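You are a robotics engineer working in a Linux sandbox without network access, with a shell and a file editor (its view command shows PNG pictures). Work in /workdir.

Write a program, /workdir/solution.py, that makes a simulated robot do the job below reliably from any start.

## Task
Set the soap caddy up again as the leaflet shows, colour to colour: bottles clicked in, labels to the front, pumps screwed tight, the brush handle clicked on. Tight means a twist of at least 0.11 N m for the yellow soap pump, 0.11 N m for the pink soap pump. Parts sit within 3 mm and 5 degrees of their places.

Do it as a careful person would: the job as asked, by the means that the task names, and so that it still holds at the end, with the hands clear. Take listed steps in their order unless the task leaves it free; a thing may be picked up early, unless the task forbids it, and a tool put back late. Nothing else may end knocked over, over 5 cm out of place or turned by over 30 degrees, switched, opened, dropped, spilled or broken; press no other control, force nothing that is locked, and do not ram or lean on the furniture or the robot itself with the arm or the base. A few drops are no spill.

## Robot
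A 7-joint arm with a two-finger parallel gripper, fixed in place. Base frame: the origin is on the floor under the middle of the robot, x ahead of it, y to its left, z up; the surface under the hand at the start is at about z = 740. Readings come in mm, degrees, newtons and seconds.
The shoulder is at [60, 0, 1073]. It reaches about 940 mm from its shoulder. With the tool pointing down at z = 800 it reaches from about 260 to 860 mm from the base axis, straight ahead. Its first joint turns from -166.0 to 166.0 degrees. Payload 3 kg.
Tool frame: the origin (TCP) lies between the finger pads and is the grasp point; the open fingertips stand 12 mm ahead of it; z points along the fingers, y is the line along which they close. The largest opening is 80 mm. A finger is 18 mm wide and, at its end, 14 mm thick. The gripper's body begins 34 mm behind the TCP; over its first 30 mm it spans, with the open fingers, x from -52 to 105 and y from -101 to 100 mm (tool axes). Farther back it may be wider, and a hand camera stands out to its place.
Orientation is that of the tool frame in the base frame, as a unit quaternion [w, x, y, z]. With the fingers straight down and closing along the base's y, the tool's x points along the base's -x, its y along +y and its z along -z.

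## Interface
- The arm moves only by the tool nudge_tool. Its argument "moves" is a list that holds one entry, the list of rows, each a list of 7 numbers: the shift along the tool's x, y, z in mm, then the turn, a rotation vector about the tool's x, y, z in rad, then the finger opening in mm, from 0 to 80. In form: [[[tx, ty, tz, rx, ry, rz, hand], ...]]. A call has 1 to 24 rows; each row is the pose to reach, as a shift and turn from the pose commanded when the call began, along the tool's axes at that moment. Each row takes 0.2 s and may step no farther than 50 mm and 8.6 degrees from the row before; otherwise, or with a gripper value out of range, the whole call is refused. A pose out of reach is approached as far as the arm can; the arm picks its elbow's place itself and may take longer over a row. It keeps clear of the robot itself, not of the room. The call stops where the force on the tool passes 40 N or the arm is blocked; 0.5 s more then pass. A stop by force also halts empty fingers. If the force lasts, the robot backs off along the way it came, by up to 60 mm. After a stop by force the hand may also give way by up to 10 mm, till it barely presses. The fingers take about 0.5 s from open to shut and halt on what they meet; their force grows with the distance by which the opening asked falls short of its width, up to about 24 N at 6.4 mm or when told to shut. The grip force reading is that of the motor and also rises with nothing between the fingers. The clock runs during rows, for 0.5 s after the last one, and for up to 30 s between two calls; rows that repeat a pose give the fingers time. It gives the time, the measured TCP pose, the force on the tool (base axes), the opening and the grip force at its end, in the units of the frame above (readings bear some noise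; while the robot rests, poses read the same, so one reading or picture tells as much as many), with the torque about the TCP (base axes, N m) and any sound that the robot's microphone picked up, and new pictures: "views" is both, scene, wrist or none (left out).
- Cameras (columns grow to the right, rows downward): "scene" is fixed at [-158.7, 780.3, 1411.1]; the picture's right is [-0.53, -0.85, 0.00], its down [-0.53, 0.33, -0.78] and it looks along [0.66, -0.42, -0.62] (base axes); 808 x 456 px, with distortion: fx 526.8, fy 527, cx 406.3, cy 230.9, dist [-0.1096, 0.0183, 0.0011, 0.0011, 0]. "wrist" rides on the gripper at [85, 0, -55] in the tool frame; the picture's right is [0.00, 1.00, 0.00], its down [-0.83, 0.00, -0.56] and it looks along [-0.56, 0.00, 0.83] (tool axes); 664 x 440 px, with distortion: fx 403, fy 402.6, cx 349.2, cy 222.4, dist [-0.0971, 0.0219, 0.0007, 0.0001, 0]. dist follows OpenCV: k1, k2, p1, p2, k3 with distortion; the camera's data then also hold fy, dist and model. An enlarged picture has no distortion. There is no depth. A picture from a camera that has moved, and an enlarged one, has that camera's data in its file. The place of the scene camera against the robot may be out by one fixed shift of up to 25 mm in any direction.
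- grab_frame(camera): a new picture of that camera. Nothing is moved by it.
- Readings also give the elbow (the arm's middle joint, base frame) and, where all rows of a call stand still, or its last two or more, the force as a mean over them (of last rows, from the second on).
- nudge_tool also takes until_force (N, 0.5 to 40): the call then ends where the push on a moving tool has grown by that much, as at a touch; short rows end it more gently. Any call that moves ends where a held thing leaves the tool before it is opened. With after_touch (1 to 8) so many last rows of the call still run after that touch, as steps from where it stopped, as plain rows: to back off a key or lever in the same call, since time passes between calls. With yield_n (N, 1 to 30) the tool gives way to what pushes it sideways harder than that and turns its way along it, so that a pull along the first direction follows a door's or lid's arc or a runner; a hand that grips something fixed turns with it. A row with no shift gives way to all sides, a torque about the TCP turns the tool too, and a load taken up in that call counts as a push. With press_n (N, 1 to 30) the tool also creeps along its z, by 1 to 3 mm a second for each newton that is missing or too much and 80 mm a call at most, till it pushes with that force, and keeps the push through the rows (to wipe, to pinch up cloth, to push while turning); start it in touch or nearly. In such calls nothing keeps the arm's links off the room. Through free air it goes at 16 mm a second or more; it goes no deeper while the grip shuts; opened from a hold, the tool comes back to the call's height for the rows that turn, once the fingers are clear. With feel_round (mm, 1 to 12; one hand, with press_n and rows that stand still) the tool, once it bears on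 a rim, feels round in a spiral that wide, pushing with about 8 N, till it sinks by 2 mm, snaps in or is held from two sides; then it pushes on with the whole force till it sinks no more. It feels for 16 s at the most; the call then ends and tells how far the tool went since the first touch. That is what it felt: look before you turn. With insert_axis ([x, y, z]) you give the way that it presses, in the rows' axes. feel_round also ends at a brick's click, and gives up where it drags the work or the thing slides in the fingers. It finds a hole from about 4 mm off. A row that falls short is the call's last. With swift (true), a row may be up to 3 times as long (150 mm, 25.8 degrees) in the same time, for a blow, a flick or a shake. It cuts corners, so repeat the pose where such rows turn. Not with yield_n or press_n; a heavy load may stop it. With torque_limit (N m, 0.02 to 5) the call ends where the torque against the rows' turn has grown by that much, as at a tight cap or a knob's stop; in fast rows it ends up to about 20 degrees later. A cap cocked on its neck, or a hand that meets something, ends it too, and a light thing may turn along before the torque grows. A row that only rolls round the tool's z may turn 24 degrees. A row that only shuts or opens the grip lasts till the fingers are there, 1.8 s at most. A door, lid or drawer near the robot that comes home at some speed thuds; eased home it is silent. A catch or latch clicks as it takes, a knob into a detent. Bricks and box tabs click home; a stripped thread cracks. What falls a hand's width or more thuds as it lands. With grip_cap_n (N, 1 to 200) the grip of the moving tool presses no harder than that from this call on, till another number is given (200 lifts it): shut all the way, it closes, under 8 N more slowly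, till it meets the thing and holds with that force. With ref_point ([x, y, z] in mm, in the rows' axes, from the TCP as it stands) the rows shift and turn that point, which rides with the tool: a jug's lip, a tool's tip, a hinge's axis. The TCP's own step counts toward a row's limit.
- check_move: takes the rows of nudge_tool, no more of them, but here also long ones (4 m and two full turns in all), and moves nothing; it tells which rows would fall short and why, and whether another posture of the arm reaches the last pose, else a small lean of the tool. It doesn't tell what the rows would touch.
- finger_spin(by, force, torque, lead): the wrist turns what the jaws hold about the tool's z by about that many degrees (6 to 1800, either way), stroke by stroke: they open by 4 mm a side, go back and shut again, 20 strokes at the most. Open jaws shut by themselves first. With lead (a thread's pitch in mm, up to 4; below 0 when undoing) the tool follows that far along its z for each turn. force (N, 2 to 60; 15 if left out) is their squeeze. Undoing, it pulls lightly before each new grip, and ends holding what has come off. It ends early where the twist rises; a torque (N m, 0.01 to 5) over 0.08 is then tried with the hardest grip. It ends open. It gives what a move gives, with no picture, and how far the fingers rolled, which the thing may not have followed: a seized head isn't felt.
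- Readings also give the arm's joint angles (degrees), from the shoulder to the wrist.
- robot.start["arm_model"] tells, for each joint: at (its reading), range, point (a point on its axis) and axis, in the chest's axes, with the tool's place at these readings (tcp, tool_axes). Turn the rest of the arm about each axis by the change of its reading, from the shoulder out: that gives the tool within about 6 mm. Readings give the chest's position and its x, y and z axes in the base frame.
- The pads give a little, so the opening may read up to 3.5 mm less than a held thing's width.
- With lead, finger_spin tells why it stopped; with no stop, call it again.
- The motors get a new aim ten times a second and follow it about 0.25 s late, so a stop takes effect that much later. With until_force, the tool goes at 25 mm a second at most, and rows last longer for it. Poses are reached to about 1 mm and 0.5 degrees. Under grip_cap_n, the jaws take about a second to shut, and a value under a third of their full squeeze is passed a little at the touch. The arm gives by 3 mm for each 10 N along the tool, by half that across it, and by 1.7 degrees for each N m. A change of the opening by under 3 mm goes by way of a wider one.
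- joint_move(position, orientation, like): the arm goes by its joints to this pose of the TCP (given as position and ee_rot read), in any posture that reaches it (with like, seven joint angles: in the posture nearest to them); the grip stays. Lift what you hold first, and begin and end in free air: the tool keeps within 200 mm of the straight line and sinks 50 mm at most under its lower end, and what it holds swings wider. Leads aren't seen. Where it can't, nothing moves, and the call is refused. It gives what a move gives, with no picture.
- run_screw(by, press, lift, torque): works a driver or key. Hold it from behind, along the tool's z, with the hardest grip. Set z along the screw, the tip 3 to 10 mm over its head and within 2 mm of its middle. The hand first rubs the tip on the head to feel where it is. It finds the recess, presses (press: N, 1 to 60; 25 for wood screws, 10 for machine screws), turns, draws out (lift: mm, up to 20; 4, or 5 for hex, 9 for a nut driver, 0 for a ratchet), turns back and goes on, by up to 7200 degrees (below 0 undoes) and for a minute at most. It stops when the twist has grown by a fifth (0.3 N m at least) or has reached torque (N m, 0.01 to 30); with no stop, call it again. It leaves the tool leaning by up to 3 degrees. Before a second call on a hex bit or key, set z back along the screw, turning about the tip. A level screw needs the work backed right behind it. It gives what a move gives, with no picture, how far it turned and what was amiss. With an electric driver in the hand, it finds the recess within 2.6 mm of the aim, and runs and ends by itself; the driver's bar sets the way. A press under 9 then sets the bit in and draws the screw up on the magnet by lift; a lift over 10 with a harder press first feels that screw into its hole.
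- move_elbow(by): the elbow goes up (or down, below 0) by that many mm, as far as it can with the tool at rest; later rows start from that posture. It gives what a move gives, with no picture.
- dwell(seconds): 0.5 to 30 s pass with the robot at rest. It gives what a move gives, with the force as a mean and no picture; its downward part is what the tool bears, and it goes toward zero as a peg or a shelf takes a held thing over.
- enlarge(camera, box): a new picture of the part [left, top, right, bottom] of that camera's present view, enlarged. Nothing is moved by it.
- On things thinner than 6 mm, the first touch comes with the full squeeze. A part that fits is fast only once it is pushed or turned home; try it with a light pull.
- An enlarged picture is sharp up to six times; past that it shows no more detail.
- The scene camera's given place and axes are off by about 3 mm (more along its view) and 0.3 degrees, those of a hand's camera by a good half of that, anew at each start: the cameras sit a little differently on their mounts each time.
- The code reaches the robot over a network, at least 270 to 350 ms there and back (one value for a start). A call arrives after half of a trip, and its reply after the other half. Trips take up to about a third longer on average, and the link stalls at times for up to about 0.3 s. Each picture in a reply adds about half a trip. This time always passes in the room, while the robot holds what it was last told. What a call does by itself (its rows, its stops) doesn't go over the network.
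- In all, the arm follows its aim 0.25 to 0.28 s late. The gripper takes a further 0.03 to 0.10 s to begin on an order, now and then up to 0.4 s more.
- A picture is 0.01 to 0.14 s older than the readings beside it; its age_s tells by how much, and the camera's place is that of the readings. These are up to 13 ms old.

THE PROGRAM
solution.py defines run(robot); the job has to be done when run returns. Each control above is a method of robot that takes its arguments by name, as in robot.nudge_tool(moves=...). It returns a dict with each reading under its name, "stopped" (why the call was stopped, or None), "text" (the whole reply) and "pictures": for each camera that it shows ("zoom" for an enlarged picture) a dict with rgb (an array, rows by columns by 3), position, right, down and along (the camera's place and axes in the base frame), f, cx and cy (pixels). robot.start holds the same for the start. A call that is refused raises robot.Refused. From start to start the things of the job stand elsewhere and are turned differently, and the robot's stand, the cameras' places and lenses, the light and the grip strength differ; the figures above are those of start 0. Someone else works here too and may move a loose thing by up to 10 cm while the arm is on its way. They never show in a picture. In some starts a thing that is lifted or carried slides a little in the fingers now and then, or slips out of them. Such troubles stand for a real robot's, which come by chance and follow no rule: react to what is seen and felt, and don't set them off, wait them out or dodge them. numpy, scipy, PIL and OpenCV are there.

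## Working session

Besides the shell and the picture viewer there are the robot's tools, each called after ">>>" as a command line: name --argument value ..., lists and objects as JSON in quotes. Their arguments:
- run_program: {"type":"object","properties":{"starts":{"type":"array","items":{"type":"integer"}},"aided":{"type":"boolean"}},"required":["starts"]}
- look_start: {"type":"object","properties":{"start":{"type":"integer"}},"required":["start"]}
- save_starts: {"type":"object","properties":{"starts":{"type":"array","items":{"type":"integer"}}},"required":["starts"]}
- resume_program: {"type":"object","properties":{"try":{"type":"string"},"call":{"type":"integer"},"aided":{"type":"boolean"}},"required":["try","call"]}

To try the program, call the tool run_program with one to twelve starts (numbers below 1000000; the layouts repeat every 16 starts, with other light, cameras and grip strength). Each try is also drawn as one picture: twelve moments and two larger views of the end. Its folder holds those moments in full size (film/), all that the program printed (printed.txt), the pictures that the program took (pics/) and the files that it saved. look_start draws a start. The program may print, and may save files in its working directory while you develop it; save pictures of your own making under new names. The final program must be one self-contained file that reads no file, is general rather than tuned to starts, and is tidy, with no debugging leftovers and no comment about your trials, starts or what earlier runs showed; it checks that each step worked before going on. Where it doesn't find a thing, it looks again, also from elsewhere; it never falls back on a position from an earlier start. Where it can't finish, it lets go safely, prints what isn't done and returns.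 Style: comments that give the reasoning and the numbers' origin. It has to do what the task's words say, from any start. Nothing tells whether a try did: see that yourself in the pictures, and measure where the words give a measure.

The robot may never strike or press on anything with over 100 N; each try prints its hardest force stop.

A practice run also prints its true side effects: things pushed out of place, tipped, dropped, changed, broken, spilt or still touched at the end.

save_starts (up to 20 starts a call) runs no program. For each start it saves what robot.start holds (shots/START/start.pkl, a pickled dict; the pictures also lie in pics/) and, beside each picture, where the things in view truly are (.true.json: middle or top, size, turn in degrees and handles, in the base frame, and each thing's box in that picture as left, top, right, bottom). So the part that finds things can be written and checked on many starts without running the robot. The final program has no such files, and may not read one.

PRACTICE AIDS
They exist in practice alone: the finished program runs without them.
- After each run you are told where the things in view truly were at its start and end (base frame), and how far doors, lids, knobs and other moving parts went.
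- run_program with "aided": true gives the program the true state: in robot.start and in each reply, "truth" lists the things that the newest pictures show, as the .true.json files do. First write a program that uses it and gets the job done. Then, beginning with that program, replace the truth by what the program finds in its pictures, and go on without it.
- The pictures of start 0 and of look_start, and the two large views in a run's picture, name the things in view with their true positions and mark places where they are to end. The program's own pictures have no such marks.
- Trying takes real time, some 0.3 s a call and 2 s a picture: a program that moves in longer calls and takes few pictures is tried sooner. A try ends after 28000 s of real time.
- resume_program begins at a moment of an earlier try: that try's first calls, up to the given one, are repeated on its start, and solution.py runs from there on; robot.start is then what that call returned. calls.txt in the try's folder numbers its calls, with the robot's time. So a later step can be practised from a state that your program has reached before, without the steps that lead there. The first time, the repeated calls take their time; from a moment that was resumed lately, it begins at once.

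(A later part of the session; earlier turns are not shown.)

```bash
cd /workdir; sed -n 1,330p dev/h_work.py
```

```text
# ---------------------------------------------------------------------------
# Handling
# ---------------------------------------------------------------------------

THREAD_TURN = 892.5                            # degrees from the thread's first catch to tight: 2.5 turns, nearly
THREAD_SINK = (COLLAR_LOOSE - COLLAR_TIGHT) / THREAD_TURN
SPOUT_AIM = 1.5                                # degrees short of the front, as the twist turns the bottle in its play
TIGHT = 0.11                                   # N m, as the task asks
AWKWARD = 10.0                                 # a plan's cost with the hand far aslant or close to things
TWIST_NOISE = 0.021                            # N m, the scatter of one reading


class Handler(Watcher):
    """Takes things, carries them and sets them down."""

    def choose(self, thing, goals=None, holds=None, ignoring=()):
        return next(self.room(thing, *ignoring).plans(thing, goals, holds), None)

    def approach(self, thing, grasp):
        """Brings the open fingers round a thing. It may have been moved while the arm was on its way, so
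        there is a look from above everything and another from just before it."""
        arm, before = self.arm, grasp.pose @ shift(z=-way_out(thing, grasp))
        self.grasp, self.sought = grasp, thing
        arm.asked, planned = spread(grasp.width), thing.pose @ before
        self.travel(above_all(planned))
        seen = thing.lifted                    # what fell has just been measured, and may lie behind something
        for near, pose in ((False, before), (True, grasp.pose)):
            views = [self.look()] + ([] if near else [self.look('scene')])
            self.review(views)
            if near or support(thing, views[:1], self.things.others(thing))[2] > 0.6:
                seen |= self.confirm(thing, views[0], mm=3 if near else 6)
            if gap(planned, thing.pose @ before)[0] > 5:
                raise Trouble('the %s has shifted' % thing.name)
            if near and not seen or arm.creep(thing.pose @ pose):
                thing.forget()
                raise Trouble('something is in the way of the fingers or the view at the ' + thing.name)
        arm.settle(thing.pose @ grasp.pose)

    def close_on(self, thing, grasp):
        """The pads give by up to 3.5 mm."""
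        self.arm.grip(0.0)
        thing.lifted = self.arm.width > 1
        if not grasp.width - 5 < self.arm.width < grasp.width + 2.5:
            raise Trouble('the fingers closed to %.0f mm on the %s' % (self.arm.width, thing.name))

    def take(self, thing, grasp):
        arm = self.arm
        self.approach(thing, grasp)
        self.held, self.origin = thing, thing.pose
        thing.seated = thing.fast = False
        if not thing.lifted:
            thing.home = thing.pose
        self.in_hand = inverse(arm.pose) @ thing.pose
        self.close_on(thing, grasp)
        for rider in self.things.riders(thing):
            rider.forget()
        lying = inverse(arm.pose) @ thing.pose     # the pads have pushed it into their middle
        self.in_hand = shift(y=-(lying @ grasp.pose)[1, 3]) @ lying
        # 10 mm higher than need be, so that a thing that slides in the fingers doesn't drag its holder along.
        arm.reach(raised(arm.pose, self.room().headroom(thing, thing.pose) + 10), step=10)
        self.look_in_hand()
        if gap(lying, self.in_hand)[0] > 12 and thing.upright:
            raise Trouble('the %s has slid too far in the fingers' % thing.name)

    def look_in_hand(self, again=False):
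        """Measures how the thing lies in the hand now. Between flat pads it can slide, and turn about the
        line along which they close, but hardly move otherwise. If it is plainly not where it was, it is sought
        by its colours, and lower down and swung over, where its weight would take it. One picture tells
        little of distance, so such a pose has to fit much better to be believed; when the thing has missed
        its place or seems to have slid straight down, the scene camera is asked as well."""
        thing, arm, views = self.held, self.arm, [self.look(camera) for camera in ('wrist', 'scene')[:1 + again]]
        if not self.gripping():
            raise Trouble('the %s is not in the fingers' % thing.name)
        others, expected, sliding = self.things.others(thing), thing.pose, np.array([1, 0.5, 1, 0.2, 1, 0.2])

        def fitted(pose):
            thing.pose = pose
            fit({thing: leeway(2, 2, sliding)}, views, others, frame=arm.pose, reaches=(3, 2, 1.2, 0.7, 0.4, 0.3))
            colour, edge, _ = support(thing, views, others)
            return edge * max(colour, edge), thing.pose        # in the hand's shadow the colours may be amiss

        quality, pose = fitted(expected)
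        note('first', quality)
        if not again and max(fitted(raised(expected, -down))[0] for down in (8, 16, 24)) > quality + 0.12:
            return self.look_in_hand(again=True)
        if quality < 0.64 or again:
            evidence, free = Evidence(thing, views, others, None), np.floor(sliding)
            twists = evidence.random.normal(size=(1500, 6)) * leeway(8, 15, free)
            guesses = [evidence.climb(arm.pose @ twisted(twists) @ self.in_hand, free, 4, axes=arm.pose[:3, :3])[0]]
            guesses += [raised(arm.pose @ turn(Y, by) @ self.in_hand, -down)
                        for by in (0, 9, -9, 18, -18) for down in range(0, 31, 5) if down < 20 or not by]
            kept = max(quality, 0.45) + (0.04 if again else 0.2), pose if quality > 0.4 else expected
            pose = max([kept, *map(fitted, guesses)], key=lambda pair: pair[0])[1]
        thing.pose, self.in_hand = pose, inverse(arm.pose) @ pose
        note('in hand', thing.name, quality, twist_of(inverse(arm.pose) @ thing.pose @ inverse(expected) @ arm.pose) * [1, 1, 1, 57, 57, 57])
        return views[0]

    def gripping(self):
        return self.arm.width > max(1, self.grasp.width - 8)

    def track(self, base, view):
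        """Measures a thing that may have been nudged, and gives its move, which what stands in it shares.
        A part in the caddy is never more than a millimetre or two from its place, however often it is nudged."""
        things, others, before = self.things, self.things.others(base), base.pose
        if support(base, [view], others)[2] < 0.15:
            return np.eye(4)
        if base is not things.caddy:
            base.pose = shift(*(things.place_of(base) - before)[:2, 3] / 2) @ before
        self.refine(base, [view], STANDING, mm=3.5 if base is things.caddy else 1.0)
        moved = base.pose @ inverse(before)
        note('track', base.name, base.pose[:2, 3] - before[:2, 3], gap(before, base.pose)[1])
        for rider in things.riders(base):
            if rider is not self.held:
                rider.pose = moved @ rider.pose
        return moved

    def put(self, goal, bases=(), click=False):
        """Lowers the held thing into a pose, by feel for the last part. bases are the loose things that
        receive it, the lowest first, which are measured once more from close by."""
        thing, arm = self.held, self.arm
        hover, arm.heard = self.room().headroom(thing, goal), []
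        self.travel(raised(goal, hover) @ inverse(self.in_hand))
        for again in (False, True, True):
            view = self.look_in_hand(again)
            self.review([view])
            for base in bases:
                middle, moved = base.middle, self.track(base, view)
                goal = (moved if base is bases[0] else shift(*(base.middle - middle))) @ goal
            tool = goal @ inverse(self.in_hand)
            if max(gap(arm.pose, raised(tool, hover))) > 7:
                self.travel(raised(tool, hover))
            arm.reach(raised(tool, hover), step=10)
            if hover > 18:
                arm.creep(raised(tool, 12))
            if self.seat(goal, click):
                thing.pose, thing.seated, thing.fast = goal, bool(bases), click
                return self.let_go()
            arm.reach(raised(arm.pose, tool[2, 3] + hover - arm.pose[2, 3]), step=8)
        raise Trouble('the %s does not go into its place' % thing.name)

    def seat(self, goal, click):
        """Presses the held thing home and tells whether it is there. A catch takes 3 to 6 N to snap."""
        thing, arm = self.held, self.arm

        def on_rim():
            high = (arm.pose @ self.in_hand - goal)[2, 3]
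            note('seat', thing.name, 'high', high, (arm.pose @ self.in_hand - goal)[:2, 3], arm.reading['force'], arm.heard)
            return high > thing.depth / 2 and not (click and arm.snapped)

        if lowest(thing.shape, goal) < TABLE + 1:  # on the bare table there is no rim to miss
            arm.creep(raised(goal, -4) @ inverse(self.in_hand), step=2)
            return True
        arm.press(6 if click else 4)
        if on_rim():                           # or so it seems, if it has slid down in the fingers
            self.look_in_hand(again=True)
            if on_rim():
                arm.press(8, feel_round=3)
        for force in (11, 16):
            if click and not arm.snapped and not on_rim():
                arm.press(force, rows=8)
        return arm.snapped if click else not on_rim()

    def let_go(self):
        """Opens, draws the fingers back off the thing, and looks where it has come to rest."""
        thing, arm = self.held, self.arm
        back = way_out(thing, Grasp(inverse(self.in_hand), self.grasp.width, 0))
        arm.grip(spread(self.grasp.width))
        self.held, thing.views = None, []
        arm.reach(arm.pose @ shift(z=-back), step=15)
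        thing.fast = thing.fast and arm.snapped
        self.confirm(thing, self.look(), mm=3)

    def free_spots(self, thing):
        """A few free places on the table, in easy reach and not far from a thing."""
        spots, shoulder = self.table.points[::8, ::8][self.table.seen[::8, ::8]], self.kinematics.shoulder
        size = max(50, thing.shape.radius - 10)
        spots = spots[self.table.holds(spots, size + 40) & (np.abs(np.hypot(*(spots - shoulder).T[:2]) - 580) < 130)]
        free = self.room(thing).space(spots, TABLE)
        far = np.abs(np.linalg.norm(spots - thing.middle, axis=1) - 100)
        return [spots[k] for k in np.argsort(far / 8 - np.minimum(free, 2.8 * size))[:4] if free[k] > size + 15]

    def resting_places(self, thing, tilt):
        """Where a thing may wait at some tilt: on the table, or a pump upright in the stand or loosely on its
        bottle. One that is to lie has its top point across the arm, from where the wrist can stand it up."""
        things = self.things
        if tilt or thing.height == TABLE:
            tipped = turn(Y, -tilt) @ turn(Z, -heading(thing.pose[2, :3]) if thing.tilt < 165 else 0)
            yaws = (-120, -90, -60, 60, 90, 120) if tilt == thing.tilt else range(0, 360, 30)
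            return [resting(thing.shape, turn(Z, heading(spot - self.kinematics.shoulder) + yaw) @ tipped, spot)
                    for spot in self.free_spots(thing) for yaw in yaws]
        if not thing.spouted:
            return []
        bottle = things.bottles[thing.colour]
        around = self.room(thing, things.stand, bottle)
        places = things.hangs(thing) + ([raised(bottle.pose, COLLAR_LOOSE)] if bottle.fast else [])
        return [place @ S for place in places for S in turns(24) if around.clearance(thing.shape, [place @ S]) > 3]

    def set_aside(self, thing):
        """Puts a thing where it is easier to take, and as near upright as can well be: what is upside down is
        first turned on its side. The more often it has been moved, the more it counts to get it upright. Tells
        whether there was a way to."""
        options = []
        for tilt in [0] + [60, 90] * int(thing.tilt > 115) + [thing.tilt] * (not thing.upright):
            goals = self.resting_places(thing, tilt)
            plan = goals and self.choose(thing, goals)
            if plan:
                options.append((plan.cost + AWKWARD * tilt / 140 * (1 + 2 * thing.set_aside), plan))
        if options:
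            plan = min(options, key=lambda option: option[0])[1]
            thing.set_aside += 1
            note('aside', thing.name, np.array([p.cost for _, p in options]), plan.goal[:3, 3], angle(plan.goal[:3, 2], Z), plan.grasp.width)
            self.take(thing, plan.grasp)
            self.put(plan.goal)
        return bool(options)

    def know(self, thing):
        """Makes sure of a thing's pose and of which way it faces. Where the sides that the camera can get at
        don't tell, the thing is moved to a free place, or else what stands in the way of that."""
        if self.study(thing):
            return
        loose = self.things.loose()
        moved = thing in loose and (self.set_aside(thing) or self.make_room(thing, self.things.loose(thing)))
        if not (moved and self.study(thing)):
            raise Trouble('it does not show which way the %s faces' % thing.name)

    def make_room(self, thing, movable, goals=None, cost=np.inf):
        """Sets aside the first of some things without which a thing could be taken at less than a cost."""
        for other in movable:
            plan = self.choose(thing, goals, ignoring=[other, *self.things.riders(other)])
            if plan and plan.cost < cost and self.set_aside(other):
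                return True
        return False

    def bring(self, thing, goals, bases=(), click=False):
        """Takes a thing to one of the goal poses. If no one grasp serves well at both ends, a loose part that is
        in the way is moved first, or the thing itself is set down and taken anew. For a thing that has fallen
        right beside it, even the stand is moved."""
        things = self.things
        self.know(thing)
        plan = self.choose(thing, goals)
        cost, loose = plan.cost if plan else np.inf, things.loose(thing, *bases)
        if cost > AWKWARD:
            if self.make_room(thing, loose, goals, cost - AWKWARD / 2) \
                    or not (plan and thing.upright) and self.set_aside(thing):
                plan = self.choose(thing, goals)
            elif not plan and not thing.upright:
                self.make_room(thing, loose + things.others(thing, things.leaflet, things.caddy, *things.parts))
        if not plan:
            raise Trouble('there is no way yet to take the %s to its place' % thing.name)
        note('plan', thing.name, plan.cost, 'tilt', np.degrees(yaw_and_tilt(plan.grasp.pose)[1]), plan.grasp.pose[:3, 3])
        self.take(thing, plan.grasp)
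        self.put(plan.goal, bases, click)

    def put_back(self):
        """Sets the held thing down where it came from, or else on a free place of the table, or at the last
        where it is. What has missed the stand's narrow hole once isn't tried there again."""
        arm, thing = self.arm, self.held
        thing.pose = arm.pose @ self.in_hand
        for goal in [self.origin] + [resting(thing.shape, thing.pose, spot) for spot in self.free_spots(thing)] + [None]:
            if not self.held or not self.gripping():
                return
            try:
                if goal is None:
                    arm.creep(raised(arm.pose, TABLE - lowest(thing.shape, arm.pose @ self.in_hand)))
                else:
                    arm.creep(raised(arm.pose, self.room().headroom(thing, arm.pose @ self.in_hand) + 20))
                    self.put(goal)
            except Trouble as trouble:
                print('putting the %s back: %s' % (thing.name, trouble))

    def free_hand(self):
        """After trouble: lets go safely, and takes the hand up above everything."""
        arm = self.arm
        if self.held:
            self.put_back()
        if self.held:
            self.held.pose = arm.pose @ self.in_hand
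            self.held.forget()
            self.held = None
        if arm.asked == 0:
            arm.grip(spread(arm.width))
        if lowest(hand(OPEN), arm.pose) < ABOVE_ALL - 5:
            arm.move(arm.pose @ shift(z=-40), step=10)
            arm.move(above_all(arm.pose), step=25)
        arm.grip(OPEN)


# ---------------------------------------------------------------------------
# The job
# ---------------------------------------------------------------------------

Step = collections.namedtuple('Step', 'name done do')


class Job(Handler):
    def __init__(self, robot):
        super().__init__(robot)
        self.threads = [THREAD_TURN] * 2       # and then each turning that made a pump tight
        self.turned = {}                       # degrees, for each pump that sits on its bottle's thread
        self.astray = set()                    # pumps that are to come off again
        self.facing = set()                    # pumps that were seen to face the front once they were tight
        self.pressed = {}                      # for each bottle, the pops heard until it was last pressed home
        self.inspected, self.failures = False, collections.Counter()

    @property
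    def thread(self):
        """Now and then a thread catches some degrees late, so a single measurement mustn't count."""
        return np.median(self.threads)

    def set_in(self, thing, base=None, click=False):
        """A part that goes on or into another loose part is centred on where that one really is."""
        things = self.things
        goal, bases = things.place_of(thing), [things.caddy]
        if base:
            goal = shift(*((base.middle - apply(things.place_of(base), base.shape.middle)) * [1, 1, 0])) @ goal
            bases.append(base)
        # A rack that leans stays so between the pads. On the table it comes to stand level, and is easy to see.
        if thing is things.rack and things.caddy.covers(thing.middle):
            for part in filter(lambda part: thing.covers(part.middle), (things.sponge, thing)):
                self.set_aside(part)
        self.bring(thing, goal @ thing.same, bases, click)
        if not click:                          # with no catch to be heard, only pictures tell that it sits well
            first = self.look_at(thing)
            self.measure(thing, [first, self.look_at(thing, [first])])

    def measure(self, part, views):
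        """Measures a part at its place, free to be off in any way. One that seems to be off is looked at from up
        to two more sides before that is believed."""
```

```bash
cd /workdir; sed -n 330,620p dev/h_work.py
```

```text
        to two more sides before that is believed."""
        things, closer = self.things, []
        start = shift(*(things.place_of(part) - part.pose)[:3, 3]) @ part.pose

        def fitted(pose):
            part.pose = pose
            for _ in range(1 if pose is start else 2):
                fit({part: leeway(1.5, 2, TUMBLED)}, part.views, things.others(part))
            return self.borne_out(part, part.views) + 0.03 * things.in_place(part), part.pose

        while True:
            part.views = views + closer
            found = [fitted(pose) for pose in [start] + things.askew(part)]
            quality, part.pose = max(found, key=lambda pair: pair[0])
            note('measure', part.name, part.off(things.place_of(part)), quality, [round(q, 2) for q, _ in found])
            if things.in_place(part) or len(closer) == 2:
                break
            closer.append(self.look_at(part, part.views[-2:]))
        if quality < 0.45:
            part.forget()
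            raise Trouble('the %s does not show in its place' % part.name)
        if things.in_place(part):
            self.set_level(part)

    @staticmethod
    def sits_on(pump, bottle):
        if pump.pose is None or bottle.pose is None:
            return False
        x, y, z = apply(inverse(bottle.pose), pump.pose[:3, 3])
        return np.hypot(x, y) < 5 and abs(z - COLLAR_LOOSE) < 12

    def started(self, pump, bottle):
        return self.sits_on(pump, bottle) and pump in self.turned and pump not in self.astray

    def start_pump(self, pump, bottle):
        """The thread catches wherever the pump is set on, so the spout starts as far round from the front as
        the thread will turn it. A pump that is on already is undone first."""
        for _ in range(14):
            if not self.sits_on(pump, bottle) or self.turned.get(pump, 0) <= 0:
                break
            self.stroke(pump, bottle, -20 - self.turned[pump])
            sunk = self.read_thread(pump, bottle)
            if sunk > max(0, self.turned[pump]) + 180:
                self.turned[pump] = sunk
        else:
            raise Trouble('the %s does not come off' % pump.name)
        self.turned.pop(pump, None)
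        self.astray.discard(pump)
        self.facing.discard(pump)
        if self.sits_on(pump, bottle):
            self.measure_spout(pump, bottle)
        start = self.thread + SPOUT_AIM
        for _ in range(3):                     # the pads may turn the fluted collar by some degrees as they close
            self.bring(pump, [bottle.pose @ shift(z=COLLAR_LOOSE) @ turn(Z, start)], [self.things.caddy, bottle])
            self.turned[pump] = 0.0
            if abs(wrap(self.measure_spout(pump, bottle) - start)) < 3:
                break

    def read_thread(self, pump, bottle):
        """Measures a pump on its bottle, and tells by its height how many degrees it has gone down the thread.
        Which way it faces is known better from the wrist's turning than from so close a view."""
        view, way = self.look(), pump.pose[:3, :3]
        for base in (self.things.caddy, bottle):
            self.track(base, view)
        self.confirm(pump, view, mm=3)
        self.refine(pump, [view], np.array([0.3, 0.3, 1, 0.1, 0.1, 0]))
        pump.pose[:3, :3] = way
        note('thread', self.turned[pump], (bottle.pose[2, 3] + COLLAR_LOOSE - pump.pose[2, 3]) / THREAD_SINK, heading(pump.pose[:3, 0]), heading(bottle.pose[:3, 0]))
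        return (bottle.pose[2, 3] + COLLAR_LOOSE - pump.pose[2, 3]) / THREAD_SINK

    def plan_stroke(self, pump, wanted):
        """The grasp, clear of the spout and along the pump's axis, from which the wrist turns farthest."""
        room, options = self.room(pump), []
        steps = np.copysign(np.arange(0, min(300, abs(wanted) + 15), 15), wanted)
        low, high = self.kinematics.limits[:, 6]
        for yaw in (90, 270, 65, 115, 245, 295):
            grasp = grasps((0, 0, 17.5), 34, [yaw], leans=[0], backs=[0])[0]
            tools = pump.pose @ grasp.pose @ np.array([turn(Z, by) for by in steps])
            (q,), (spare,) = self.kinematics.solve(tools[:1])
            if spare > 5 and room.visit(tools[0], grasp, 55, 3) < np.inf:
                free = [low + 12 < q[6] + by < high - 12 and room.clearance(hand(spread(34)), [tool]) > 5
                        for by, tool in zip(steps, tools)]
                options.append((min(abs(wanted), 15 * ((free + [False]).index(False) - 1)), grasp))
        by, grasp = max(options, key=lambda option: option[0], default=(0, None))
        if by <= 0:
            raise Trouble('there is no room to turn the ' + pump.name)
        return grasp, np.copysign(by, wanted)

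    def stroke(self, pump, bottle, wanted):
        """Takes a pump by its collar and turns it along its thread by as much of so many degrees as the wrist
        allows. Tells whether it came to be tight."""
        self.know(pump)
        arm, pump.fast = self.arm, False
        self.pressed.pop(bottle, None)
        sunk = THREAD_SINK * np.clip(self.turned[pump], 0, THREAD_TURN)
        pump.pose = shift(*bottle.pose[:3, 3]) @ shift(z=COLLAR_LOOSE - sunk) @ turn(Z, heading(pump.pose[:3, 0]))
        grasp, by = self.plan_stroke(pump, wanted)
        tool, arm.asked = pump.pose @ grasp.pose, spread(grasp.width)
        self.travel(above_all(tool))
        if arm.creep(tool):
            pump.forget()
            raise Trouble('the fingers touched the ' + pump.name)
        arm.settle(tool)
        self.close_on(pump, grasp)
        start, stopped, count = arm.pose, False, self.turned[pump]
        if by < 0:
            self.roll(-6, 1.5)
            self.roll(by + 6, 10)
        else:                                  # a stop comes a quarter of a second late: short rows near the end
            ends = np.clip(self.thread + np.array([-np.inf, -120, -12, 12, np.inf]) - count, 0, by)
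            stopped = any(map(self.roll, np.diff(ends), (10, 4, 1, 4)))
        rolled = wrap(heading(start[:3, 0]) - heading(arm.pose[:3, 0]) - by / 2) + by / 2
        self.turned[pump] += rolled
        pump.pose, pump.views = pump.pose @ turn(Z, -rolled) @ shift(z=-THREAD_SINK * rolled), []
        note('stroke', by, self.turned[pump], stopped, arm.reading['force'], arm.reading['wrist_torque'], arm.heard)
        tight = stopped and self.tighten()
        arm.grip(spread(grasp.width))
        arm.reach(above_all(arm.aim), step=25)
        return tight

    def roll(self, by, step):
        """Turns clockwise, seen from above, and sinks with the thread; tells whether the twist rose."""
        while abs(by) > 0.1:
            part = np.clip(by, -24 * step, 24 * step)
            rows = min(24, int(np.ceil(abs(part) / step)))
            twists = np.arange(1, rows + 1)[:, None] / rows * [0, 0, part * THREAD_SINK, 0, 0, np.radians(part)]
            if self.arm.nudge(twists, **({'torque_limit': TIGHT + TWIST_NOISE} if by > 0 else {})):
                return True
            by -= part
        return False

    def tighten(self):
        """Goes on in steps of 0.6 degrees, each worth up to 0.2 N m, till the twist is enough beyond doubt.
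        The pads may slip at little more than is asked; then it takes the mean of many readings to tell."""
        felt = []
        for _ in range(24):
            self.arm.nudge([[0, 0, 0, 0, 0, np.radians(0.6)]] * 2)
            felt.append(self.arm.twist)
            counts = np.arange(1, len(felt) + 1)
            if (np.cumsum(felt[::-1]) / counts > TIGHT + 4 * TWIST_NOISE / np.sqrt(counts)).any():
                note('tighten', np.array(felt))
                return True
        note('not tight', np.array(felt))
        return False

    def screw(self, pump, bottle):
        """Turns the pump down stroke by stroke till it is tight. It has to come off again if it doesn't sink
        with its turning, or jams on the way."""
        for _ in range(12):
            tight = self.stroke(pump, bottle, max(60, self.thread + 30 - self.turned[pump]))
            sunk, turned = self.read_thread(pump, bottle), self.turned[pump]
            # One picture tells the height to 3 mm, or a whole turn; the wrist's count is the finer check.
            if sunk < min(turned, THREAD_TURN) - 450 or tight and turned < THREAD_TURN - 90:
                self.astray.add(pump)
                raise Trouble('the %s does not follow its thread' % pump.name)
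            if tight:
                pump.fast = True
                return self.threads.append(turned)
        raise Trouble('the %s does not get tight' % pump.name)

    @staticmethod
    def spout_off(pump, bottle):
        return wrap(heading(pump.pose[:3, 0]) - heading(bottle.pose[:3, 0]))

    def measure_spout(self, pump, bottle, earlier=()):
        """Looks from two more sides how far round from the bottle's front the spout stands."""
        views = list(earlier)
        for _ in range(2):
            views.append(self.look_at(pump, views))
        self.review(views)
        pump.views = views
        self.refine(bottle, views, STANDING, mm=1.5)
        for _ in range(2):                     # the colours find the spout to 2 degrees, its edges to one
            self.tell_way(pump)
            self.refine(pump, views, mm=3)
        note('spout', self.spout_off(pump, bottle), self.thread)
        return self.spout_off(pump, bottle)

    def check_spout(self, pump, bottle):
        """If the tight pump's spout is astray, also after a second look, the pump has to be started anew."""
        for again in (False, True):
            short = self.measure_spout(pump, bottle, pump.views if again else ())
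            note('tight', short, self.thread)
            if abs(short - SPOUT_AIM) < 3:
                return self.facing.add(pump)
        self.astray.add(pump)
        raise Trouble('the spout is %.0f degrees off' % short)

    def click_again(self, bottle, pump):
        """Handling a pump makes its bottle's catch pop open, so the bottle is taken from the side, under the
        pump, and pressed home again. A catch that still holds stays silent. The pads also square the bottle up,
        to within a degree; its play in the socket takes up a part of what the spout is off."""
        arm = self.arm
        holds = [g for z, cost in ((78, 0), (68, 0.5), (84, 1)) for g in grasps(
            (0, 0, z), 54, range(0, 360, 90), cost, leans=(38, -38, 46, -46, 54, -54, 62, -62), backs=(14, 20, 26))]
        plan = self.choose(bottle, holds=holds)
        if not plan:
            raise Trouble('there is no way to press the ' + bottle.name)
        note('side', plan.cost, np.degrees(yaw_and_tilt(plan.grasp.pose)[1]), plan.grasp.pose[:3, 3])
        self.approach(bottle, plan.grasp)
        share = np.clip(self.spout_off(pump, bottle) / 1.5, -1.5, 3)
        square = self.things.place_of(bottle) @ turn(Z, 1 - share) @ inverse(bottle.pose)
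        arm.reach(square @ arm.aim)
        arm.heard = []
        self.close_on(bottle, plan.grasp)
        for force in (7, 12, 17):
            if not arm.snapped:
                arm.press(force, rows=8)
                note('again', force, arm.reading['force'], arm.heard)
        arm.grip(spread(plan.grasp.width))
        arm.reach(arm.pose @ shift(z=-way_out(bottle, plan.grasp)), step=10)
        if arm.snapped or not arm.heard:
            self.pressed[bottle] = arm.pops
        for thing in (bottle, pump):
            thing.pose, thing.views = square @ thing.pose, []
        self.review([self.look()])

    def inspect(self):
        """Measures the finished caddy from three sides."""
        things, views = self.things, []
        for _ in range(3):
            views.append(self.look_at(things.caddy, views, distance=400, above=45))
        self.review(views)
        self.refine(things.caddy, views)
        for part in things.parts:
            self.measure(part, views)
        self.inspected = True

    def steps(self):
        """Looking comes first, then the leaflet's order."""
        things, at, partial = self.things, self.things.in_place, functools.partial
        pairs, stand = list(zip(things.pumps.values(), things.bottles.values())), things.stand

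        def placing(thing, done, base=None, click=False):
            return Step('%s %s' % (thing.name, 'clicked in place' if click else 'in place'), done,
                        partial(self.set_in, thing, base, click))

        def found(thing):                      # the job can be done without the leaflet and the stand
            spare = thing in (things.leaflet, stand) and self.failures[thing.name + ' found'] > 1
            return spare or thing.pose is not None and (thing.way_known or not thing.spouted)

        steps = [Step('the table looked over', lambda: self.calibrated, self.look_round)]
        steps += [Step(thing.name + ' found', partial(found, thing), partial(self.know, thing)) for thing in things.all]
        steps += [placing(thing, lambda t=thing: at(t) and (t.seated or t is not things.rack), base)
                  for thing, base in ((things.rack, None), (things.sponge, things.rack), (things.head, None))]
        steps += [placing(bottle, lambda p=pump, b=bottle: at(b) and (b.fast or self.sits_on(p, b)), click=True)
                  for pump, bottle in pairs]
        for pump, bottle in pairs:
            steps += [Step(pump.name + ' on its bottle', partial(self.started, pump, bottle),
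                           partial(self.start_pump, pump, bottle)),
                      Step(pump.name + ' tight', lambda p=pump: p.fast, partial(self.screw, pump, bottle)),
                      Step(pump.name + ' facing the front', lambda p=pump: p in self.facing,
                           partial(self.check_spout, pump, bottle))]
        steps += [Step(bottle.name + ' still clicked in', lambda b=bottle: self.pressed.get(b) == self.arm.pops,
                       partial(self.click_again, bottle, pump)) for pump, bottle in pairs]
        steps.append(placing(things.handle, lambda: at(things.handle) and things.handle.fast, things.head, True))
        return steps + [
            Step(stand.name + ' back in its place', lambda: stand.home is None or stand.near(stand.home, 25, 12),
                 lambda: self.bring(stand, stand.home @ stand.same)),
            Step('the result checked', lambda: self.inspected, self.inspect)]

    def work(self):
        """Always does the first step that isn't done, so that what comes undone is made good. It gives up
        when a step has failed nine times, and tells which steps are left."""
        steps = self.steps()
        for _ in range(100):
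            step = next((step for step in steps if not step.done()), None)
            if step is None or self.failures[step.name] == 9:
                break
            self.inspected, self.sought = False, None
            try:
                step.do()
            except (Trouble, self.robot.Refused) as trouble:
                print('%s: %s' % (step.name, trouble))
                if self.sought and self.failures[step.name]:
                    self.sought.spoilt.append(self.grasp)
                self.free_hand()
            self.failures[step.name] += not step.done()
            note('done', step.name, step.done())
        self.free_hand()
        return [step.name for step in steps if not step.done()]


def run(robot):
    missing = Job(robot).work()
    print('Not done: ' + ', '.join(missing) if missing else 'The caddy is set up.')
```

```bash
cd /workdir; cat dev/dev.py | head -95; cat dev/rec.py dev/note.py; cat runs/046_start201/printed.txt; cat runs/046_start208/printed.txt
```

```text
import glob,pickle,time,json,sys,os
def src(*names): return ''.join(open('/workdir/dev/%s.py'%n).read() for n in names)
def unpack(rep):
    rep=dict(rep)
    if rep.get('pictures'): rep['pictures']={k:dict(p,rgb=cv2.imdecode(np.frombuffer(p['rgb'],np.uint8),1)) for k,p in rep['pictures'].items()}
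    return rep
def load(pat): return [(n,k,unpack(r)) for n,k,r in pickle.load(open(sorted(glob.glob('/workdir/runs/%s/log.pkl'%pat))[-1],'rb'))]
PAL=[(170,170,170),(30,100,190),(140,210,220),(0,230,255),(180,105,255),(200,0,130),(60,0,50),(140,80,30),(0,0,0)]
def rgb(v): return (np.exp(v.light)-20).clip(0,255).astype('uint8')[...,::-1].copy()
def draw(v,things,scale=1,reach=0.8):
    im=cv2.resize(rgb(v),None,fx=scale,fy=scale)
    for t in things:
        e=Edges(t,v,[o for o in things if o is not t],reach)
        for (a,b),s,o,px in zip((v.project(e.points)+.5)*scale-.5,e.strength,e.off,e.pixel):
            cv2.circle(im,(int(round(a*8)),int(round(b*8))),6,(0,255,0) if s>0.1 and abs(o)<max(.8,px) else (0,0,255),-1,cv2.LINE_AA,3)
    return im
def tile(ims,cols,name,maxw=2000):
    h=max(i.shape[0] for i in ims); w=max(i.shape[1] for i in ims)
    ims=[np.pad(i,((0,h-i.shape[0]),(0,w-i.shape[1]),(0,0))) for i in ims]
    while len(ims)%cols: ims.append(np.zeros_like(ims[0]))
    m=np.vstack([np.hstack(ims[r:r+cols]) for r in range(0,len(ims),cols)])
    if m.shape[1]>maxw: m=cv2.resize(m,None,fx=maxw/m.shape[1],fy=maxw/m.shape[1],interpolation=cv2.INTER_AREA)
    cv2.imwrite('/workdir/tmp/'+name,m)
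NAMES={'soap caddy':'caddy','sponge rack':'rack','scouring sponge':'sponge','dish soap bottle':'yellow bottle','hand soap bottle':'pink bottle','yellow soap pump':'yellow pump','pink soap pump':'pink pump'}
def truths(log):
    out={}
    for n,k,r in log:
        for t in r.get('truth') or []: out[NAMES.get(t['name'],t['name'])]=t
    return out
def err(t,tr):
    if t.pose is None: return 'NONE'
    if t.name not in tr: return '(no truth) %s %.0f'%(t.middle.round(),heading(t.pose[:3,0]))
    q=tr[t.name]; m=t.middle
    if 'pump' in t.name: m=apply(t.pose,[0,-10,-11])
    dy=wrap((heading(t.pose[:3,0])-q['yaw'])*len(t.same))/len(t.same) if len(t.same)<9 else 0
    return 'd %s yaw %.1f tilt %.0f/%d'%((m-q['centre']).round(1),dy,angle(t.pose[:3,2],Z),q['tilt'])
ALL=('a_geom','b_things','c_arm','d_vision','e_thing','f_plan','g_job','h_work','note')
def boot(g):
    for n in ALL: exec(compile(src(n),'/workdir/dev/%s.py'%n,'exec'),g)
    g['_ECHO']=True; np.set_printoptions(precision=2, suppress=True, linewidth=170)
class Stub:
    class Refused(Exception): pass
    def __init__(s,start): s.start=start
def rawload(pat): return pickle.load(open(sorted(glob.glob('/workdir/runs/%s/log.pkl'%pat))[-1],'rb'))
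def show(log,a,b,thing=None):
    for i in range(a,b+1):
        n,k,r=log[i][:3]; s='%d %s'%(i,n[:5])
        if n=='nudge_tool':
            m=np.array(k['moves'][0]); s+=' %dx%s g%.0f %s'%(len(m),np.r_[m[-1,:3],np.degrees(m[-1,3:6])].round(1).tolist(),m[-1,6],{a[:6]:b for a,b in k.items() if a!='moves'} or '')
        if 'position' in r and n!='grab_frame':
            T=reading_pose(r); s+=' t%.1f p%s y%.1f f%s tq%.2f w%.1f'%(r['t'],r['position'],yaw_and_tilt(T)[0],r.get('mean force',r['force']),r['wrist_torque'][2],r['grip_width'])
        if r.get('stopped'): s+=' STOP '+r['stopped'][:70]
        s+=''.join(' H:'+h for h in re.findall(r'heard: ([^\n;]*)',r.get('text','')))
        if n=='grab_frame':
            s+=' '+k['camera']
            for t in r.get('truth') or []:
                if thing and NAMES.get(t['name'],t['name'])==thing: s+=' true %s yaw %s tilt %s inhand %s'%(t['centre'],t['yaw'],t['tilt'],apply(inverse(reading_pose(r)),t['centre']).round(1) if 'position' in r else '')
        _print(s.replace(', ',','))
def tt(log,a,b,*names):
    for i in range(a,min(b+1,len(log))):
        r=log[i][2]; q=[(NAMES.get(t['name'],t['name']),t['centre'],t['yaw'],t['tilt']) for t in r.get('truth') or [] if NAMES.get(t['name'],t['name']) in names]
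        if q: _print(i,log[i][1].get('camera',''),str(q).replace('.0','').replace(', ',','))
_CACHE={}
def at(run,i,after=0):
    """The job as it was just before call i+after, with the arm as at call i; and the view if call i is a picture."""
    if run not in _CACHE:
        _CACHE.clear(); log=rawload(run); J=Job(Stub(unpack(log[0][2]))); vs=[]
        for n,k,r in log[:26]:
            if 'position' in r: J.arm.note(r)
            if n=='grab_frame' and len(vs)<5: vs.append(J.view(unpack(r)['pictures']['wrist'],'wrist'))
        J.table=TableTop(vs); _CACHE[run]=log,pickle.load(open('/workdir/runs/%s/states.pkl'%run,'rb')),J
    log,states,J=_CACHE[run]; s=states[i+after]; by={t.name:t for t in J.things.all}
    for n,(p,w,f) in s['things'].items(): by[n].pose,by[n].way_known,by[n].fast,by[n].views=p,w,f,[]
    for k,c in s['cams'].items(): J.cameras[k].correction=c
    J.held=by.get(s['held']); J.in_hand=s['in_hand']; J.grasp=s['grasp'] and Grasp(*s['grasp']); J.sought=by.get(s['sought']); J.by=by; J.log=log
    J.arm.note(next(r for n,k,r in log[i::-1] if 'position' in r)); J.arm.aim=J.arm.pose
    if J.held: J.held.pose=J.arm.pose@J.in_hand
    J.tr=truths(log[max(0,i-60):i+1])
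    n,k,r=log[i]
    return J,(J.view(unpack(r)['pictures'][k['camera']],k['camera']) if n=='grab_frame' else None)
def zoom(v,point,things=(),mm=70,px=330):
    c=v.project(point); h=mm*v.f/np.linalg.norm(v.pose[:3,3]-point); s=px/2/h; M=np.array([[s,0,px/2-c[0]*s],[0,s,px/2-c[1]*s]])
    im=cv2.warpAffine(rgb(v),M,(px,px),flags=cv2.INTER_CUBIC)
    for t in things:
        e=Edges(t,v,[o for o in things if o is not t],0.8)
        for p,st,o,pix in zip(v.project(e.points),e.strength,e.off,e.pixel): cv2.circle(im,tuple((M@np.r_[p,1]).round().astype(int).tolist()),1,(0,255,0) if st>0.1 and abs(o)<max(.8,pix) else (0,0,255),-1)
    return im
def classes(v): return np.array(PAL,np.uint8)[v.colours]
_at=at
def at(run,i,after=0):
    J,v=_at(run,i,after)
    if int(run[:3])<=33 and J.things.leaflet.pose is not None: J.things.leaflet.pose=J.things.leaflet.pose@shift(y=95)
    return J,v


# ---- dev only: record all calls and replies
import pickle as _pk, time as _tm, traceback as _tb, copy as _cp
class _Rec:
    def __init__(s, r): s._r=r; s.states={}; s.start=r.start; s.Refused=r.Refused; s.log=[('start',{},s._pack(r.start))]
    def _pack(s, rep):
        rep=dict(rep)
        if rep.get('pictures'): rep['pictures']={k:dict(p,rgb=cv2.imencode('.png',p['rgb'])[1].tobytes()) for k,p in rep['pictures'].items()}
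        return rep
    def __getattr__(s, n):
        f=getattr(s._r,n)
        def g(**kw):
            if _JOBS: s.states[len(s.log)]=_state(_JOBS[-1])
            try: rep=f(**kw)
            except s.Refused as e:
                s.log.append((n,kw,{'refused':str(e)})); print('REFUSED',n,e); raise
            s.log.append((n,kw,s._pack(rep))); return rep
        return g
_JOBS=[]; _init=Job.__init__
def _job_init(self,robot): _init(self,robot); _JOBS.append(self)
Job.__init__=_job_init
def _state(J): return dict(things={t.name:(t.pose,t.way_known,t.fast) for t in J.things.all},cams={k:c.correction for k,c in J.cameras.items()},held=J.held and J.held.name,in_hand=J.in_hand,grasp=J.grasp and tuple(J.grasp),sought=J.sought and J.sought.name)
_run=run
def run(robot):
    global _NOTES_AT
    r=_Rec(robot); _NOTES_AT=lambda:len(r.log)-1; t=_tm.process_time()
    try: _run(r)
    except BaseException: _tb.print_exc(file=__import__('sys').stdout)
    finally:
        open('notes.txt','w').write('\n'.join(_NOTES)+'\n'); _pk.dump(r.log,open('log.pkl','wb')); _pk.dump(r.states,open('states.pkl','wb')); print('calls',len(r.log)-1,'cpu %.0f'%(_tm.process_time()-t))


def note(*a):
    _NOTES.append(' '.join(('%.2f' % x if isinstance(x, (float, np.floating)) else str(np.round(x, 2).tolist()) if isinstance(x, (np.ndarray, tuple)) else str(x)) for x in a))
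    _NOTES[-1]='[%d] '%_NOTES_AT()+_NOTES[-1]
    if _ECHO: _print(_NOTES[-1])
_NOTES=[]; _ECHO=False; _NOTES_AT=lambda:0; _print=print
def print(*a,**k):
    if _ECHO: return _print(*a,**k)
    if 'file' not in k: note('PRINT',*a)
    if not _ECHO: _print(*a,**k)
yellow pump facing the front: the spout is 5 degrees off
brush handle clicked in place: there is no clear way for the brush handle
brush handle clicked in place: there is no clear way for the brush handle
The caddy is set up.
calls 648 cpu 167
yellow bottle clicked in place: the thing slipped out of the fingers
yellow bottle clicked in place: there is no way yet to take the yellow bottle to its place
yellow bottle clicked in place: there is no way yet to take the yellow bottle to its place
yellow bottle clicked in place: the arm did not arrive: short by 26 mm, 94 degrees
yellow bottle clicked in place: there is no way yet to take the yellow bottle to its place
yellow bottle clicked in place: something is in the way of the fingers or the view at the pink bottle
pink bottle clicked in place: the thing slipped out of the fingers
pink bottle found: the pink bottle is not to be found
pink bottle found: the pink bottle is not to be found
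pink bottle found: the pink bottle is not to be found
pink bottle found: the pink bottle is not to be found
pink bottle found: the pink bottle is not to be found
pink bottle found: the pink bottle is not to be found
pink bottle found: the pink bottle is not to be found
pink bottle found: the pink bottle is not to be found
pink bottle found: the pink bottle is not to be found
Not done: pink bottle found, pink bottle clicked in place, yellow pump on its bottle, yellow pump tight, yellow pump facing the front, pink pump on its bottle, pink pump tight, pink pump facing the front, yellow bottle still clicked in, pink bottle still clicked in, brush handle clicked in place, the result checked
calls 908 cpu 259
```

```bash
cd /workdir; cat dev/c_arm.py
```

```text
# ---------------------------------------------------------------------------
# The arm and its hand
# ---------------------------------------------------------------------------

DOWN = turn(Y, 180)                            # the tool pointing straight down
OPEN = 80.0


class Trouble(Exception):
    """A step didn't go as expected; the robot frees its hand, looks again and retries."""


def tool_pose(position, yaw, tilt=(0.0, 0.0)):
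    """Any pose of the tool, as a turn about the upright and then a tilt from straight down (rad)."""
    return shift(*position) @ turn(Z, yaw) @ twisted([0, 0, 0, *tilt, 0]) @ DOWN


def yaw_and_tilt(T):
    lean = swing(Z, -T[:3, 2])
    yaw = heading((inverse(lean) @ T @ DOWN)[:3, 0])
    return yaw, apply(turn(Z, -yaw), rotvec(lean))[:2]


def between(A, B, parts, turning=0.0):
    """Poses on the way from A to B. With equal tilts the tool only turns about the upright, so that what it
    holds stays level; of the turns that lead there it makes the one nearest to so many degrees."""
    (yaw, tilt), (end_yaw, end_tilt) = yaw_and_tilt(A), yaw_and_tilt(B)
    by = turning + wrap(end_yaw - yaw - turning)
    return [tool_pose(A[:3, 3] + s * (B - A)[:3, 3], yaw + s * by, tilt + s * (end_tilt - tilt)) for s in parts]


def effort(A, B, mm, degrees, turning=0.0):
    """How many steps of so many mm and degrees the way from A to B takes."""
    (yaw, tilt), (end_yaw, end_tilt) = yaw_and_tilt(A), yaw_and_tilt(B)
    turned = np.hypot(turning + wrap(end_yaw - yaw - turning), np.degrees(np.linalg.norm(end_tilt - tilt)))
    return max(gap(A, B)[0] / mm, turned / degrees, 1e-6)


def sampled(A, B, turning):
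    n = int(np.ceil(effort(A, B, 20, 8, turning)))
    return between(A, B, np.arange(1, n + 1) / n, turning)


@functools.lru_cache(maxsize=None)
def fingers(opening):
    pieces = []
    for side in (-1, 1):
        inner = side * opening / 2
        pad = block((-9, 9), (inner, inner + side * 15), (-6, 12))
        root = block((-10.5, 10.5), (inner + side * 2, inner + side * 27), (-36, -22))
        pieces += [pad, np.vstack([pad[pad[:, 2] < 0], root])]
    return Solid(pieces)


@functools.lru_cache(maxsize=None)
def hand(opening):
    """In the tool frame: the fingers, the body, the box on its one side, the camera and its bracket on
    the other, and the wrist's last link."""
    body = np.vstack([block((-24, 24), (-102, 102), (-34, -35)), block((-32, 32), (-104, 104), (-55, -102))])
    return Solid([hull.points for hull in fingers(opening).hulls] + [
        body, block((-52, -28), (-18, 18), (-86, -44)), block((70, 112), (-22, 22), (-88, -46)),
        block((28, 95), (-15, 15), (-104, -72)), lathe((48, -100), (62, -130), (62, -215), sides=12)])


class Kinematics:
    """The arm's joints as the robot describes them, for many postures at once."""

    def __init__(self, start):
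        model, chest = start['arm_model'], np.eye(4)
        chest[:3, :3], chest[:3, 3] = np.transpose(start['chest axes']), start['chest position']
        self.points, self.axes = apply(chest, model['point']), unit(np.array(model['axis']) @ chest[:3, :3].T)
        self.at, self.limits = np.array(model['at']), np.array(model['range']).T
        self.tool = reading_pose(start)
        self.shoulder = self.points[1]

    def forward(self, q):
        """The tool's poses, and a point on and the direction of each joint's axis."""
        T, points, axes = np.tile(np.eye(4), (len(q), 1, 1)), [], []
        for point, axis, by in zip(self.points, self.axes, np.radians(q - self.at).T[:, :, None, None]):
            points.append(T[:, :3, :3] @ point + T[:, :3, 3])
            axes.append(T[:, :3, :3] @ axis)
            K = np.zeros((4, 4))
            K[:3, :3] = np.cross(np.eye(3), axis)
            K[:3, 3] = -K[:3, :3] @ point
            T = T + T @ (np.sin(by) * K + (1 - np.cos(by)) * (K @ K))
        return T @ self.tool, np.stack(points, 1), np.stack(axes, 1)

    def solve(self, poses, q=None, rounds=25):
        """Postures for the poses, elbow up unless begun from q, and the degrees that each has to spare
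        to a joint's end or to the stretched elbow; negative where the pose isn't reached."""
        poses = np.asarray(poses)
        if q is None:
            q = np.tile([0.0, 20, 0, 100, 0, 60, 0], (len(poses), 1))
            q[:, 0] = heading((poses[:, :3, 3] - 150 * poses[:, :3, 2] - self.shoulder).T)
            middle = self.limits[:, 6].mean()
            R = poses[:, :3, :3] @ DOWN[:3, :3]
            yaw = np.degrees(np.arctan2(R[:, 1, 0] - R[:, 0, 1], R[:, 0, 0] + R[:, 1, 1]))
            q[:, 6] = middle + wrap(q[:, 0] - yaw - middle)
        low, high = self.limits.copy()
        low[3] = 34                                # at 27 degrees the elbow is stretched
        mobility = np.array([1, 1, 0.3, 1, 1, 1, 1])   # the third joint swings the elbow aside
        for _ in range(rounds):
            T, points, axes = self.forward(q)
            error = np.c_[(poses - T)[:, :3, 3] / 300, rotvec(poses @ inverse(T))]
            if np.abs(error).max() < 1e-3:
                break
            J = np.concatenate([np.cross(axes, T[:, None, :3, 3] - points) / 300, axes], axis=2)
            moved = J * mobility[:, None]
            step = (moved @ np.linalg.solve(J.transpose(0, 2, 1) @ moved + 1e-3 * np.eye(6), error[..., None]))[..., 0]
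            step /= np.maximum(1, np.abs(step).max(1, keepdims=True) / 0.4)
            q = np.clip(q + np.degrees(step), low, high)
        spare = np.minimum(q - low, high - q).min(1)
        return q, np.where(np.abs(error).max(1) < 4e-3, spare, -1.0)

    def follow(self, q, poses):
        """The postures along a row of near poses, or None if a joint would come to its end."""
        way = []
        for pose in poses:
            (q,), (spare,) = self.solve([pose], q[None], rounds=8)
            if spare < 1:
                return None
            way.append(q)
        return np.array(way)

    def links(self, q):
        """Rods with round ends: upper arm, elbow, forearm, its bulge to one side, wrist, and last joint's motor."""
        _, (points,), (axes,) = self.forward(np.array([q]))
        shoulder, upper, elbow, wrist, last = points[[1, 2, 3, 5, 6]]
        last, fore = last + axes[6] * (axes[6] @ (wrist - last)), wrist - 350 * axes[4]
        return [(shoulder, upper, 75), (elbow - 50 * axes[3], elbow + 50 * axes[3], 70), (fore, wrist, 66),
                ((fore + wrist) / 2, wrist + 80 * axes[5], 55), (wrist, last, 62),
                (last - 45 * axes[6], last + 60 * axes[6], 55)]

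    def body(self, q):
        """The arm and its pedestal as a solid, generously, for what they hide from the scene camera."""
        column = (self.shoulder * [1, 1, 0], self.shoulder, 110)
        return Solid([rod(a - r * unit(b - a), b + r * unit(b - a), r + 25) for a, b, r in self.links(q) + [column]])


def reading_pose(reading):
    T = shift(*reading['position'])
    T[:3, :3] = Rotation.from_quat(np.roll(reading['ee_rot'], -1)).as_matrix()
    return T


class Arm:
    """Sends the moves and keeps the latest reading."""

    def __init__(self, robot):
        self.robot, self.kinematics = robot, Kinematics(robot.start)
        self.asked, self.heard, self.pops = OPEN, [], 0
        self.note(robot.start)
        self.aim = self.pose                   # the pose last commanded, from which the rows count

    def note(self, reply):
        self.reading, self.pose, self.joints = reply, reading_pose(reply), np.array(reply['joint angles'])
        self.width = reply['grip_width']
        self.listen(reply)
        return reply['stopped']

    def listen(self, reply):
        for sounds in re.findall(r'heard: ([^\n;]*)', reply.get('text', '')):
            self.heard += re.findall('snap|pop', sounds)
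            self.pops += sounds.count('pop')

    def nudge(self, twists, **options):
        """Runs rows given in the tool's frame and tells why they were stopped, if they were."""
        rows = [[*map(float, twist), float(self.asked)] for twist in twists]
        stopped = self.note(self.robot.nudge_tool(moves=[rows], **options))
        # Each move misses its aim afresh by about a millimetre, so one reading only corrects the aim in part.
        aim = self.aim @ twisted(twists[-1])
        lost = stopped or 'press_n' in options or max(gap(aim, self.pose)) > 4
        self.aim = self.pose if lost else aim @ twisted(0.3 * twist_of(inverse(aim) @ self.pose))
        if stopped and 'left the tool' in stopped:
            raise Trouble('the thing slipped out of the fingers')
        return stopped

    def move(self, goal, step=45.0, turning=0.0, eased=True, **options):
        """Goes straight to a pose, at most step mm a row. A row may turn 8.6 degrees and a call has 24
        rows; easing in and out like a cosine makes the fastest row 1.57 times the mean one."""
        rows = effort(self.aim, goal, step, 7.5, turning) * (1.57 if eased else 1)
        calls = int(np.ceil(rows / 24))
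        for end in between(self.aim, goal, np.arange(1, calls + 1) / calls, turning):
            n = min(24, int(np.ceil(rows / calls)))
            parts = np.arange(1, n + 1) / n
            poses = between(self.aim, end, (1 - np.cos(np.pi * parts)) / 2 if eased else parts)
            stopped = self.nudge(twist_of(inverse(self.aim) @ np.array(poses)), **options)
            if stopped:
                return stopped
        return None

    def reach(self, goal, **options):
        """A move through free air, which has to arrive."""
        stopped = self.move(goal, **options)
        mm, degrees = gap(self.pose, goal)
        if stopped or mm > 12 or degrees > 3:
            raise Trouble('the arm did not arrive: %s' % (stopped or 'short by %.0f mm, %.0f degrees' % (mm, degrees)))

    def settle(self, goal):
        """Goes there once more if the arm has missed a pose by more than usual."""
        if max(gap(self.pose, goal)) > 1.6:
            self.reach(goal, step=10)

    def grip(self, opening, **options):
        self.asked = opening
        self.nudge(np.zeros((1, 6)), **options)

    def creep(self, goal, step=5.0):
        """A slow move among things, which ends at any touch; tells whether there was one."""
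        return bool(self.move(goal, step=step, eased=False, until_force=3.5))

    def press(self, force, rows=16, feel_round=None):
        """Bears straight down. The hand gives way sideways, so that chamfers guide it and the caddy isn't
        shoved, or else feels round for the hole."""
        options = {'feel_round': feel_round} if feel_round else {'yield_n': 1}
        self.nudge(np.zeros((rows, 6)), press_n=force, insert_axis=(-self.pose[2, :3]).tolist(), **options)

    @property
    def snapped(self):
        return self.heard[-1:] == ['snap']

    @property
    def twist(self):
        """The torque against a clockwise turn of the tool while it points down."""
        return self.reading['wrist_torque'][2]

    def lift_elbow(self):
        """Rolling the wrist to and fro lets the elbow drift aside, where it costs reach and hangs low."""
        if 35 < abs(self.joints[2]) < 90:      # farther round, lifting it would wind the shoulder up
            self.note(self.robot.move_elbow(by=300))

    def unwind(self):
        """Rolls the wrist away from its end, where the arm can come to a deadlock."""
        by = np.clip(self.joints[6] - self.kinematics.limits[:, 6].mean(), -90, 90)
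        self.move(self.aim @ turn(Z, -by))
        self.lift_elbow()

    def by_joints(self, goal, like):
        orientation = np.roll(Rotation.from_matrix(goal[:3, :3]).as_quat(), 1)
        try:
            self.note(self.robot.joint_move(position=goal[:3, 3].tolist(), orientation=orientation.tolist(),
                                            like=like.tolist()))
        except self.robot.Refused as refusal:
            raise Trouble('the arm cannot go there: %s' % refusal)
        self.aim = self.pose

    def can_follow(self, path):
        """Asks the robot, whose choice of the elbow's place decides, whether it can go along a path."""
        poses = np.array(path)[np.unique(np.linspace(0, len(path) - 1, 24).astype(int))]
        twists = twist_of(inverse(self.pose) @ poses)
        for before, twist in zip(twists, twists[1:]):      # past half a turn the vector has to go on growing
            beyond = twist[3:] - 2 * np.pi * unit(twist[3:])
            if np.linalg.norm(beyond - before[3:]) < np.linalg.norm(twist[3:] - before[3:]):
                twist[3:] = beyond
        try:
            reply = self.robot.check_move(moves=[[[*map(float, twist), float(self.asked)] for twist in twists]])
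        except self.robot.Refused:
            return False
        self.listen(reply)
        return not reply.get('would fall short')
```

```bash
cd /workdir; grep -n "PRINT\|aside\|plan" runs/046_start208/notes.txt | head -50; grep -n "PRINT\|aside\|plan" runs/046_start201/notes.txt | tail -8
```

```text
8:[43] plan rack 0.17 tilt [0.0, 0.0] [0.0, 0.0, 41.0]
19:[73] plan sponge 1.96 tilt [0.0, 0.0] [0.0, -0.0, 57.0]
31:[102] plan brush head 4.10 tilt [-0.0, -10.0] [0.26, 0.45, 35.95]
42:[133] plan yellow bottle 0.39 tilt [0.0, 0.0] [0.0, 0.0, 83.0]
45:[146] PRINT yellow bottle clicked in place: the thing slipped out of the fingers
49:[160] aside pink bottle [0.03] [139.88, 700.09, 740.0] 0.00 54
54:[182] PRINT yellow bottle clicked in place: there is no way yet to take the yellow bottle to its place
56:[185] aside pink bottle [0.03] [139.86, 620.06, 740.0] 0.00 54
62:[210] PRINT yellow bottle clicked in place: there is no way yet to take the yellow bottle to its place
64:[213] aside pink bottle [0.03] [99.85, 660.01, 740.0] 0.00 54
65:[222] PRINT yellow bottle clicked in place: the arm did not arrive: short by 26 mm, 94 degrees
67:[225] aside pink bottle [0.06] [140.15, 700.01, 740.0] 0.00 54
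72:[250] PRINT yellow bottle clicked in place: there is no way yet to take the yellow bottle to its place
74:[253] aside pink bottle [1.62] [100.09, 700.12, 740.0] 0.00 54
75:[260] PRINT yellow bottle clicked in place: something is in the way of the fingers or the view at the pink bottle
79:[273] aside pink bottle [1.61] [60.07, 700.13, 740.0] 0.00 54
84:[294] plan yellow bottle 9.68 tilt [0.0, -32.0] [-0.0, -3.18, 88.09]
91:[318] plan pink bottle 1.65 tilt [0.0, 0.0] [0.0, 0.0, 83.0]
94:[333] PRINT pink bottle clicked in place: the thing slipped out of the fingers
96:[399] PRINT pink bottle found: the pink bottle is not to be found
98:[462] PRINT pink bottle found: the pink bottle is not to be found
100:[525] PRINT pink bottle found: the pink bottle is not to be found
102:[589] PRINT pink bottle found: the pink bottle is not to be found
104:[654] PRINT pink bottle found: the pink bottle is not to be found
106:[717] PRINT pink bottle found: the pink bottle is not to be found
108:[780] PRINT pink bottle found: the pink bottle is not to be found
110:[843] PRINT pink bottle found: the pink bottle is not to be found
112:[906] PRINT pink bottle found: the pink bottle is not to be found
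114:[908] PRINT Not done: pink bottle found, pink bottle clicked in place, yellow pump on its bottle, yellow pump tight, yellow pump facing the front, pink pump on its bottle, pink pump tight, pink pump facing the front, yellow bottle still clicked in, pink bottle still clicked in, brush handle clicked in place, the result checked
155:[426] aside pink pump [6.74] [791.31, 275.02, 822.0] 0.00 23
162:[448] plan pink pump 1.59 tilt [0.0, 0.0] [0.0, 0.0, 17.0]
202:[561] plan brush handle 4.09 tilt [-0.0, -20.0] [0.0, 0.0, 97.0]
205:[575] PRINT brush handle clicked in place: there is no clear way for the brush handle
211:[588] plan brush handle 4.06 tilt [-0.0, -20.0] [0.0, 0.0, 97.0]
214:[598] PRINT brush handle clicked in place: there is no clear way for the brush handle
220:[611] plan brush handle 3.79 tilt [0.0, 20.0] [0.0, 0.0, 97.0]
238:[648] PRINT The caddy is set up.
```

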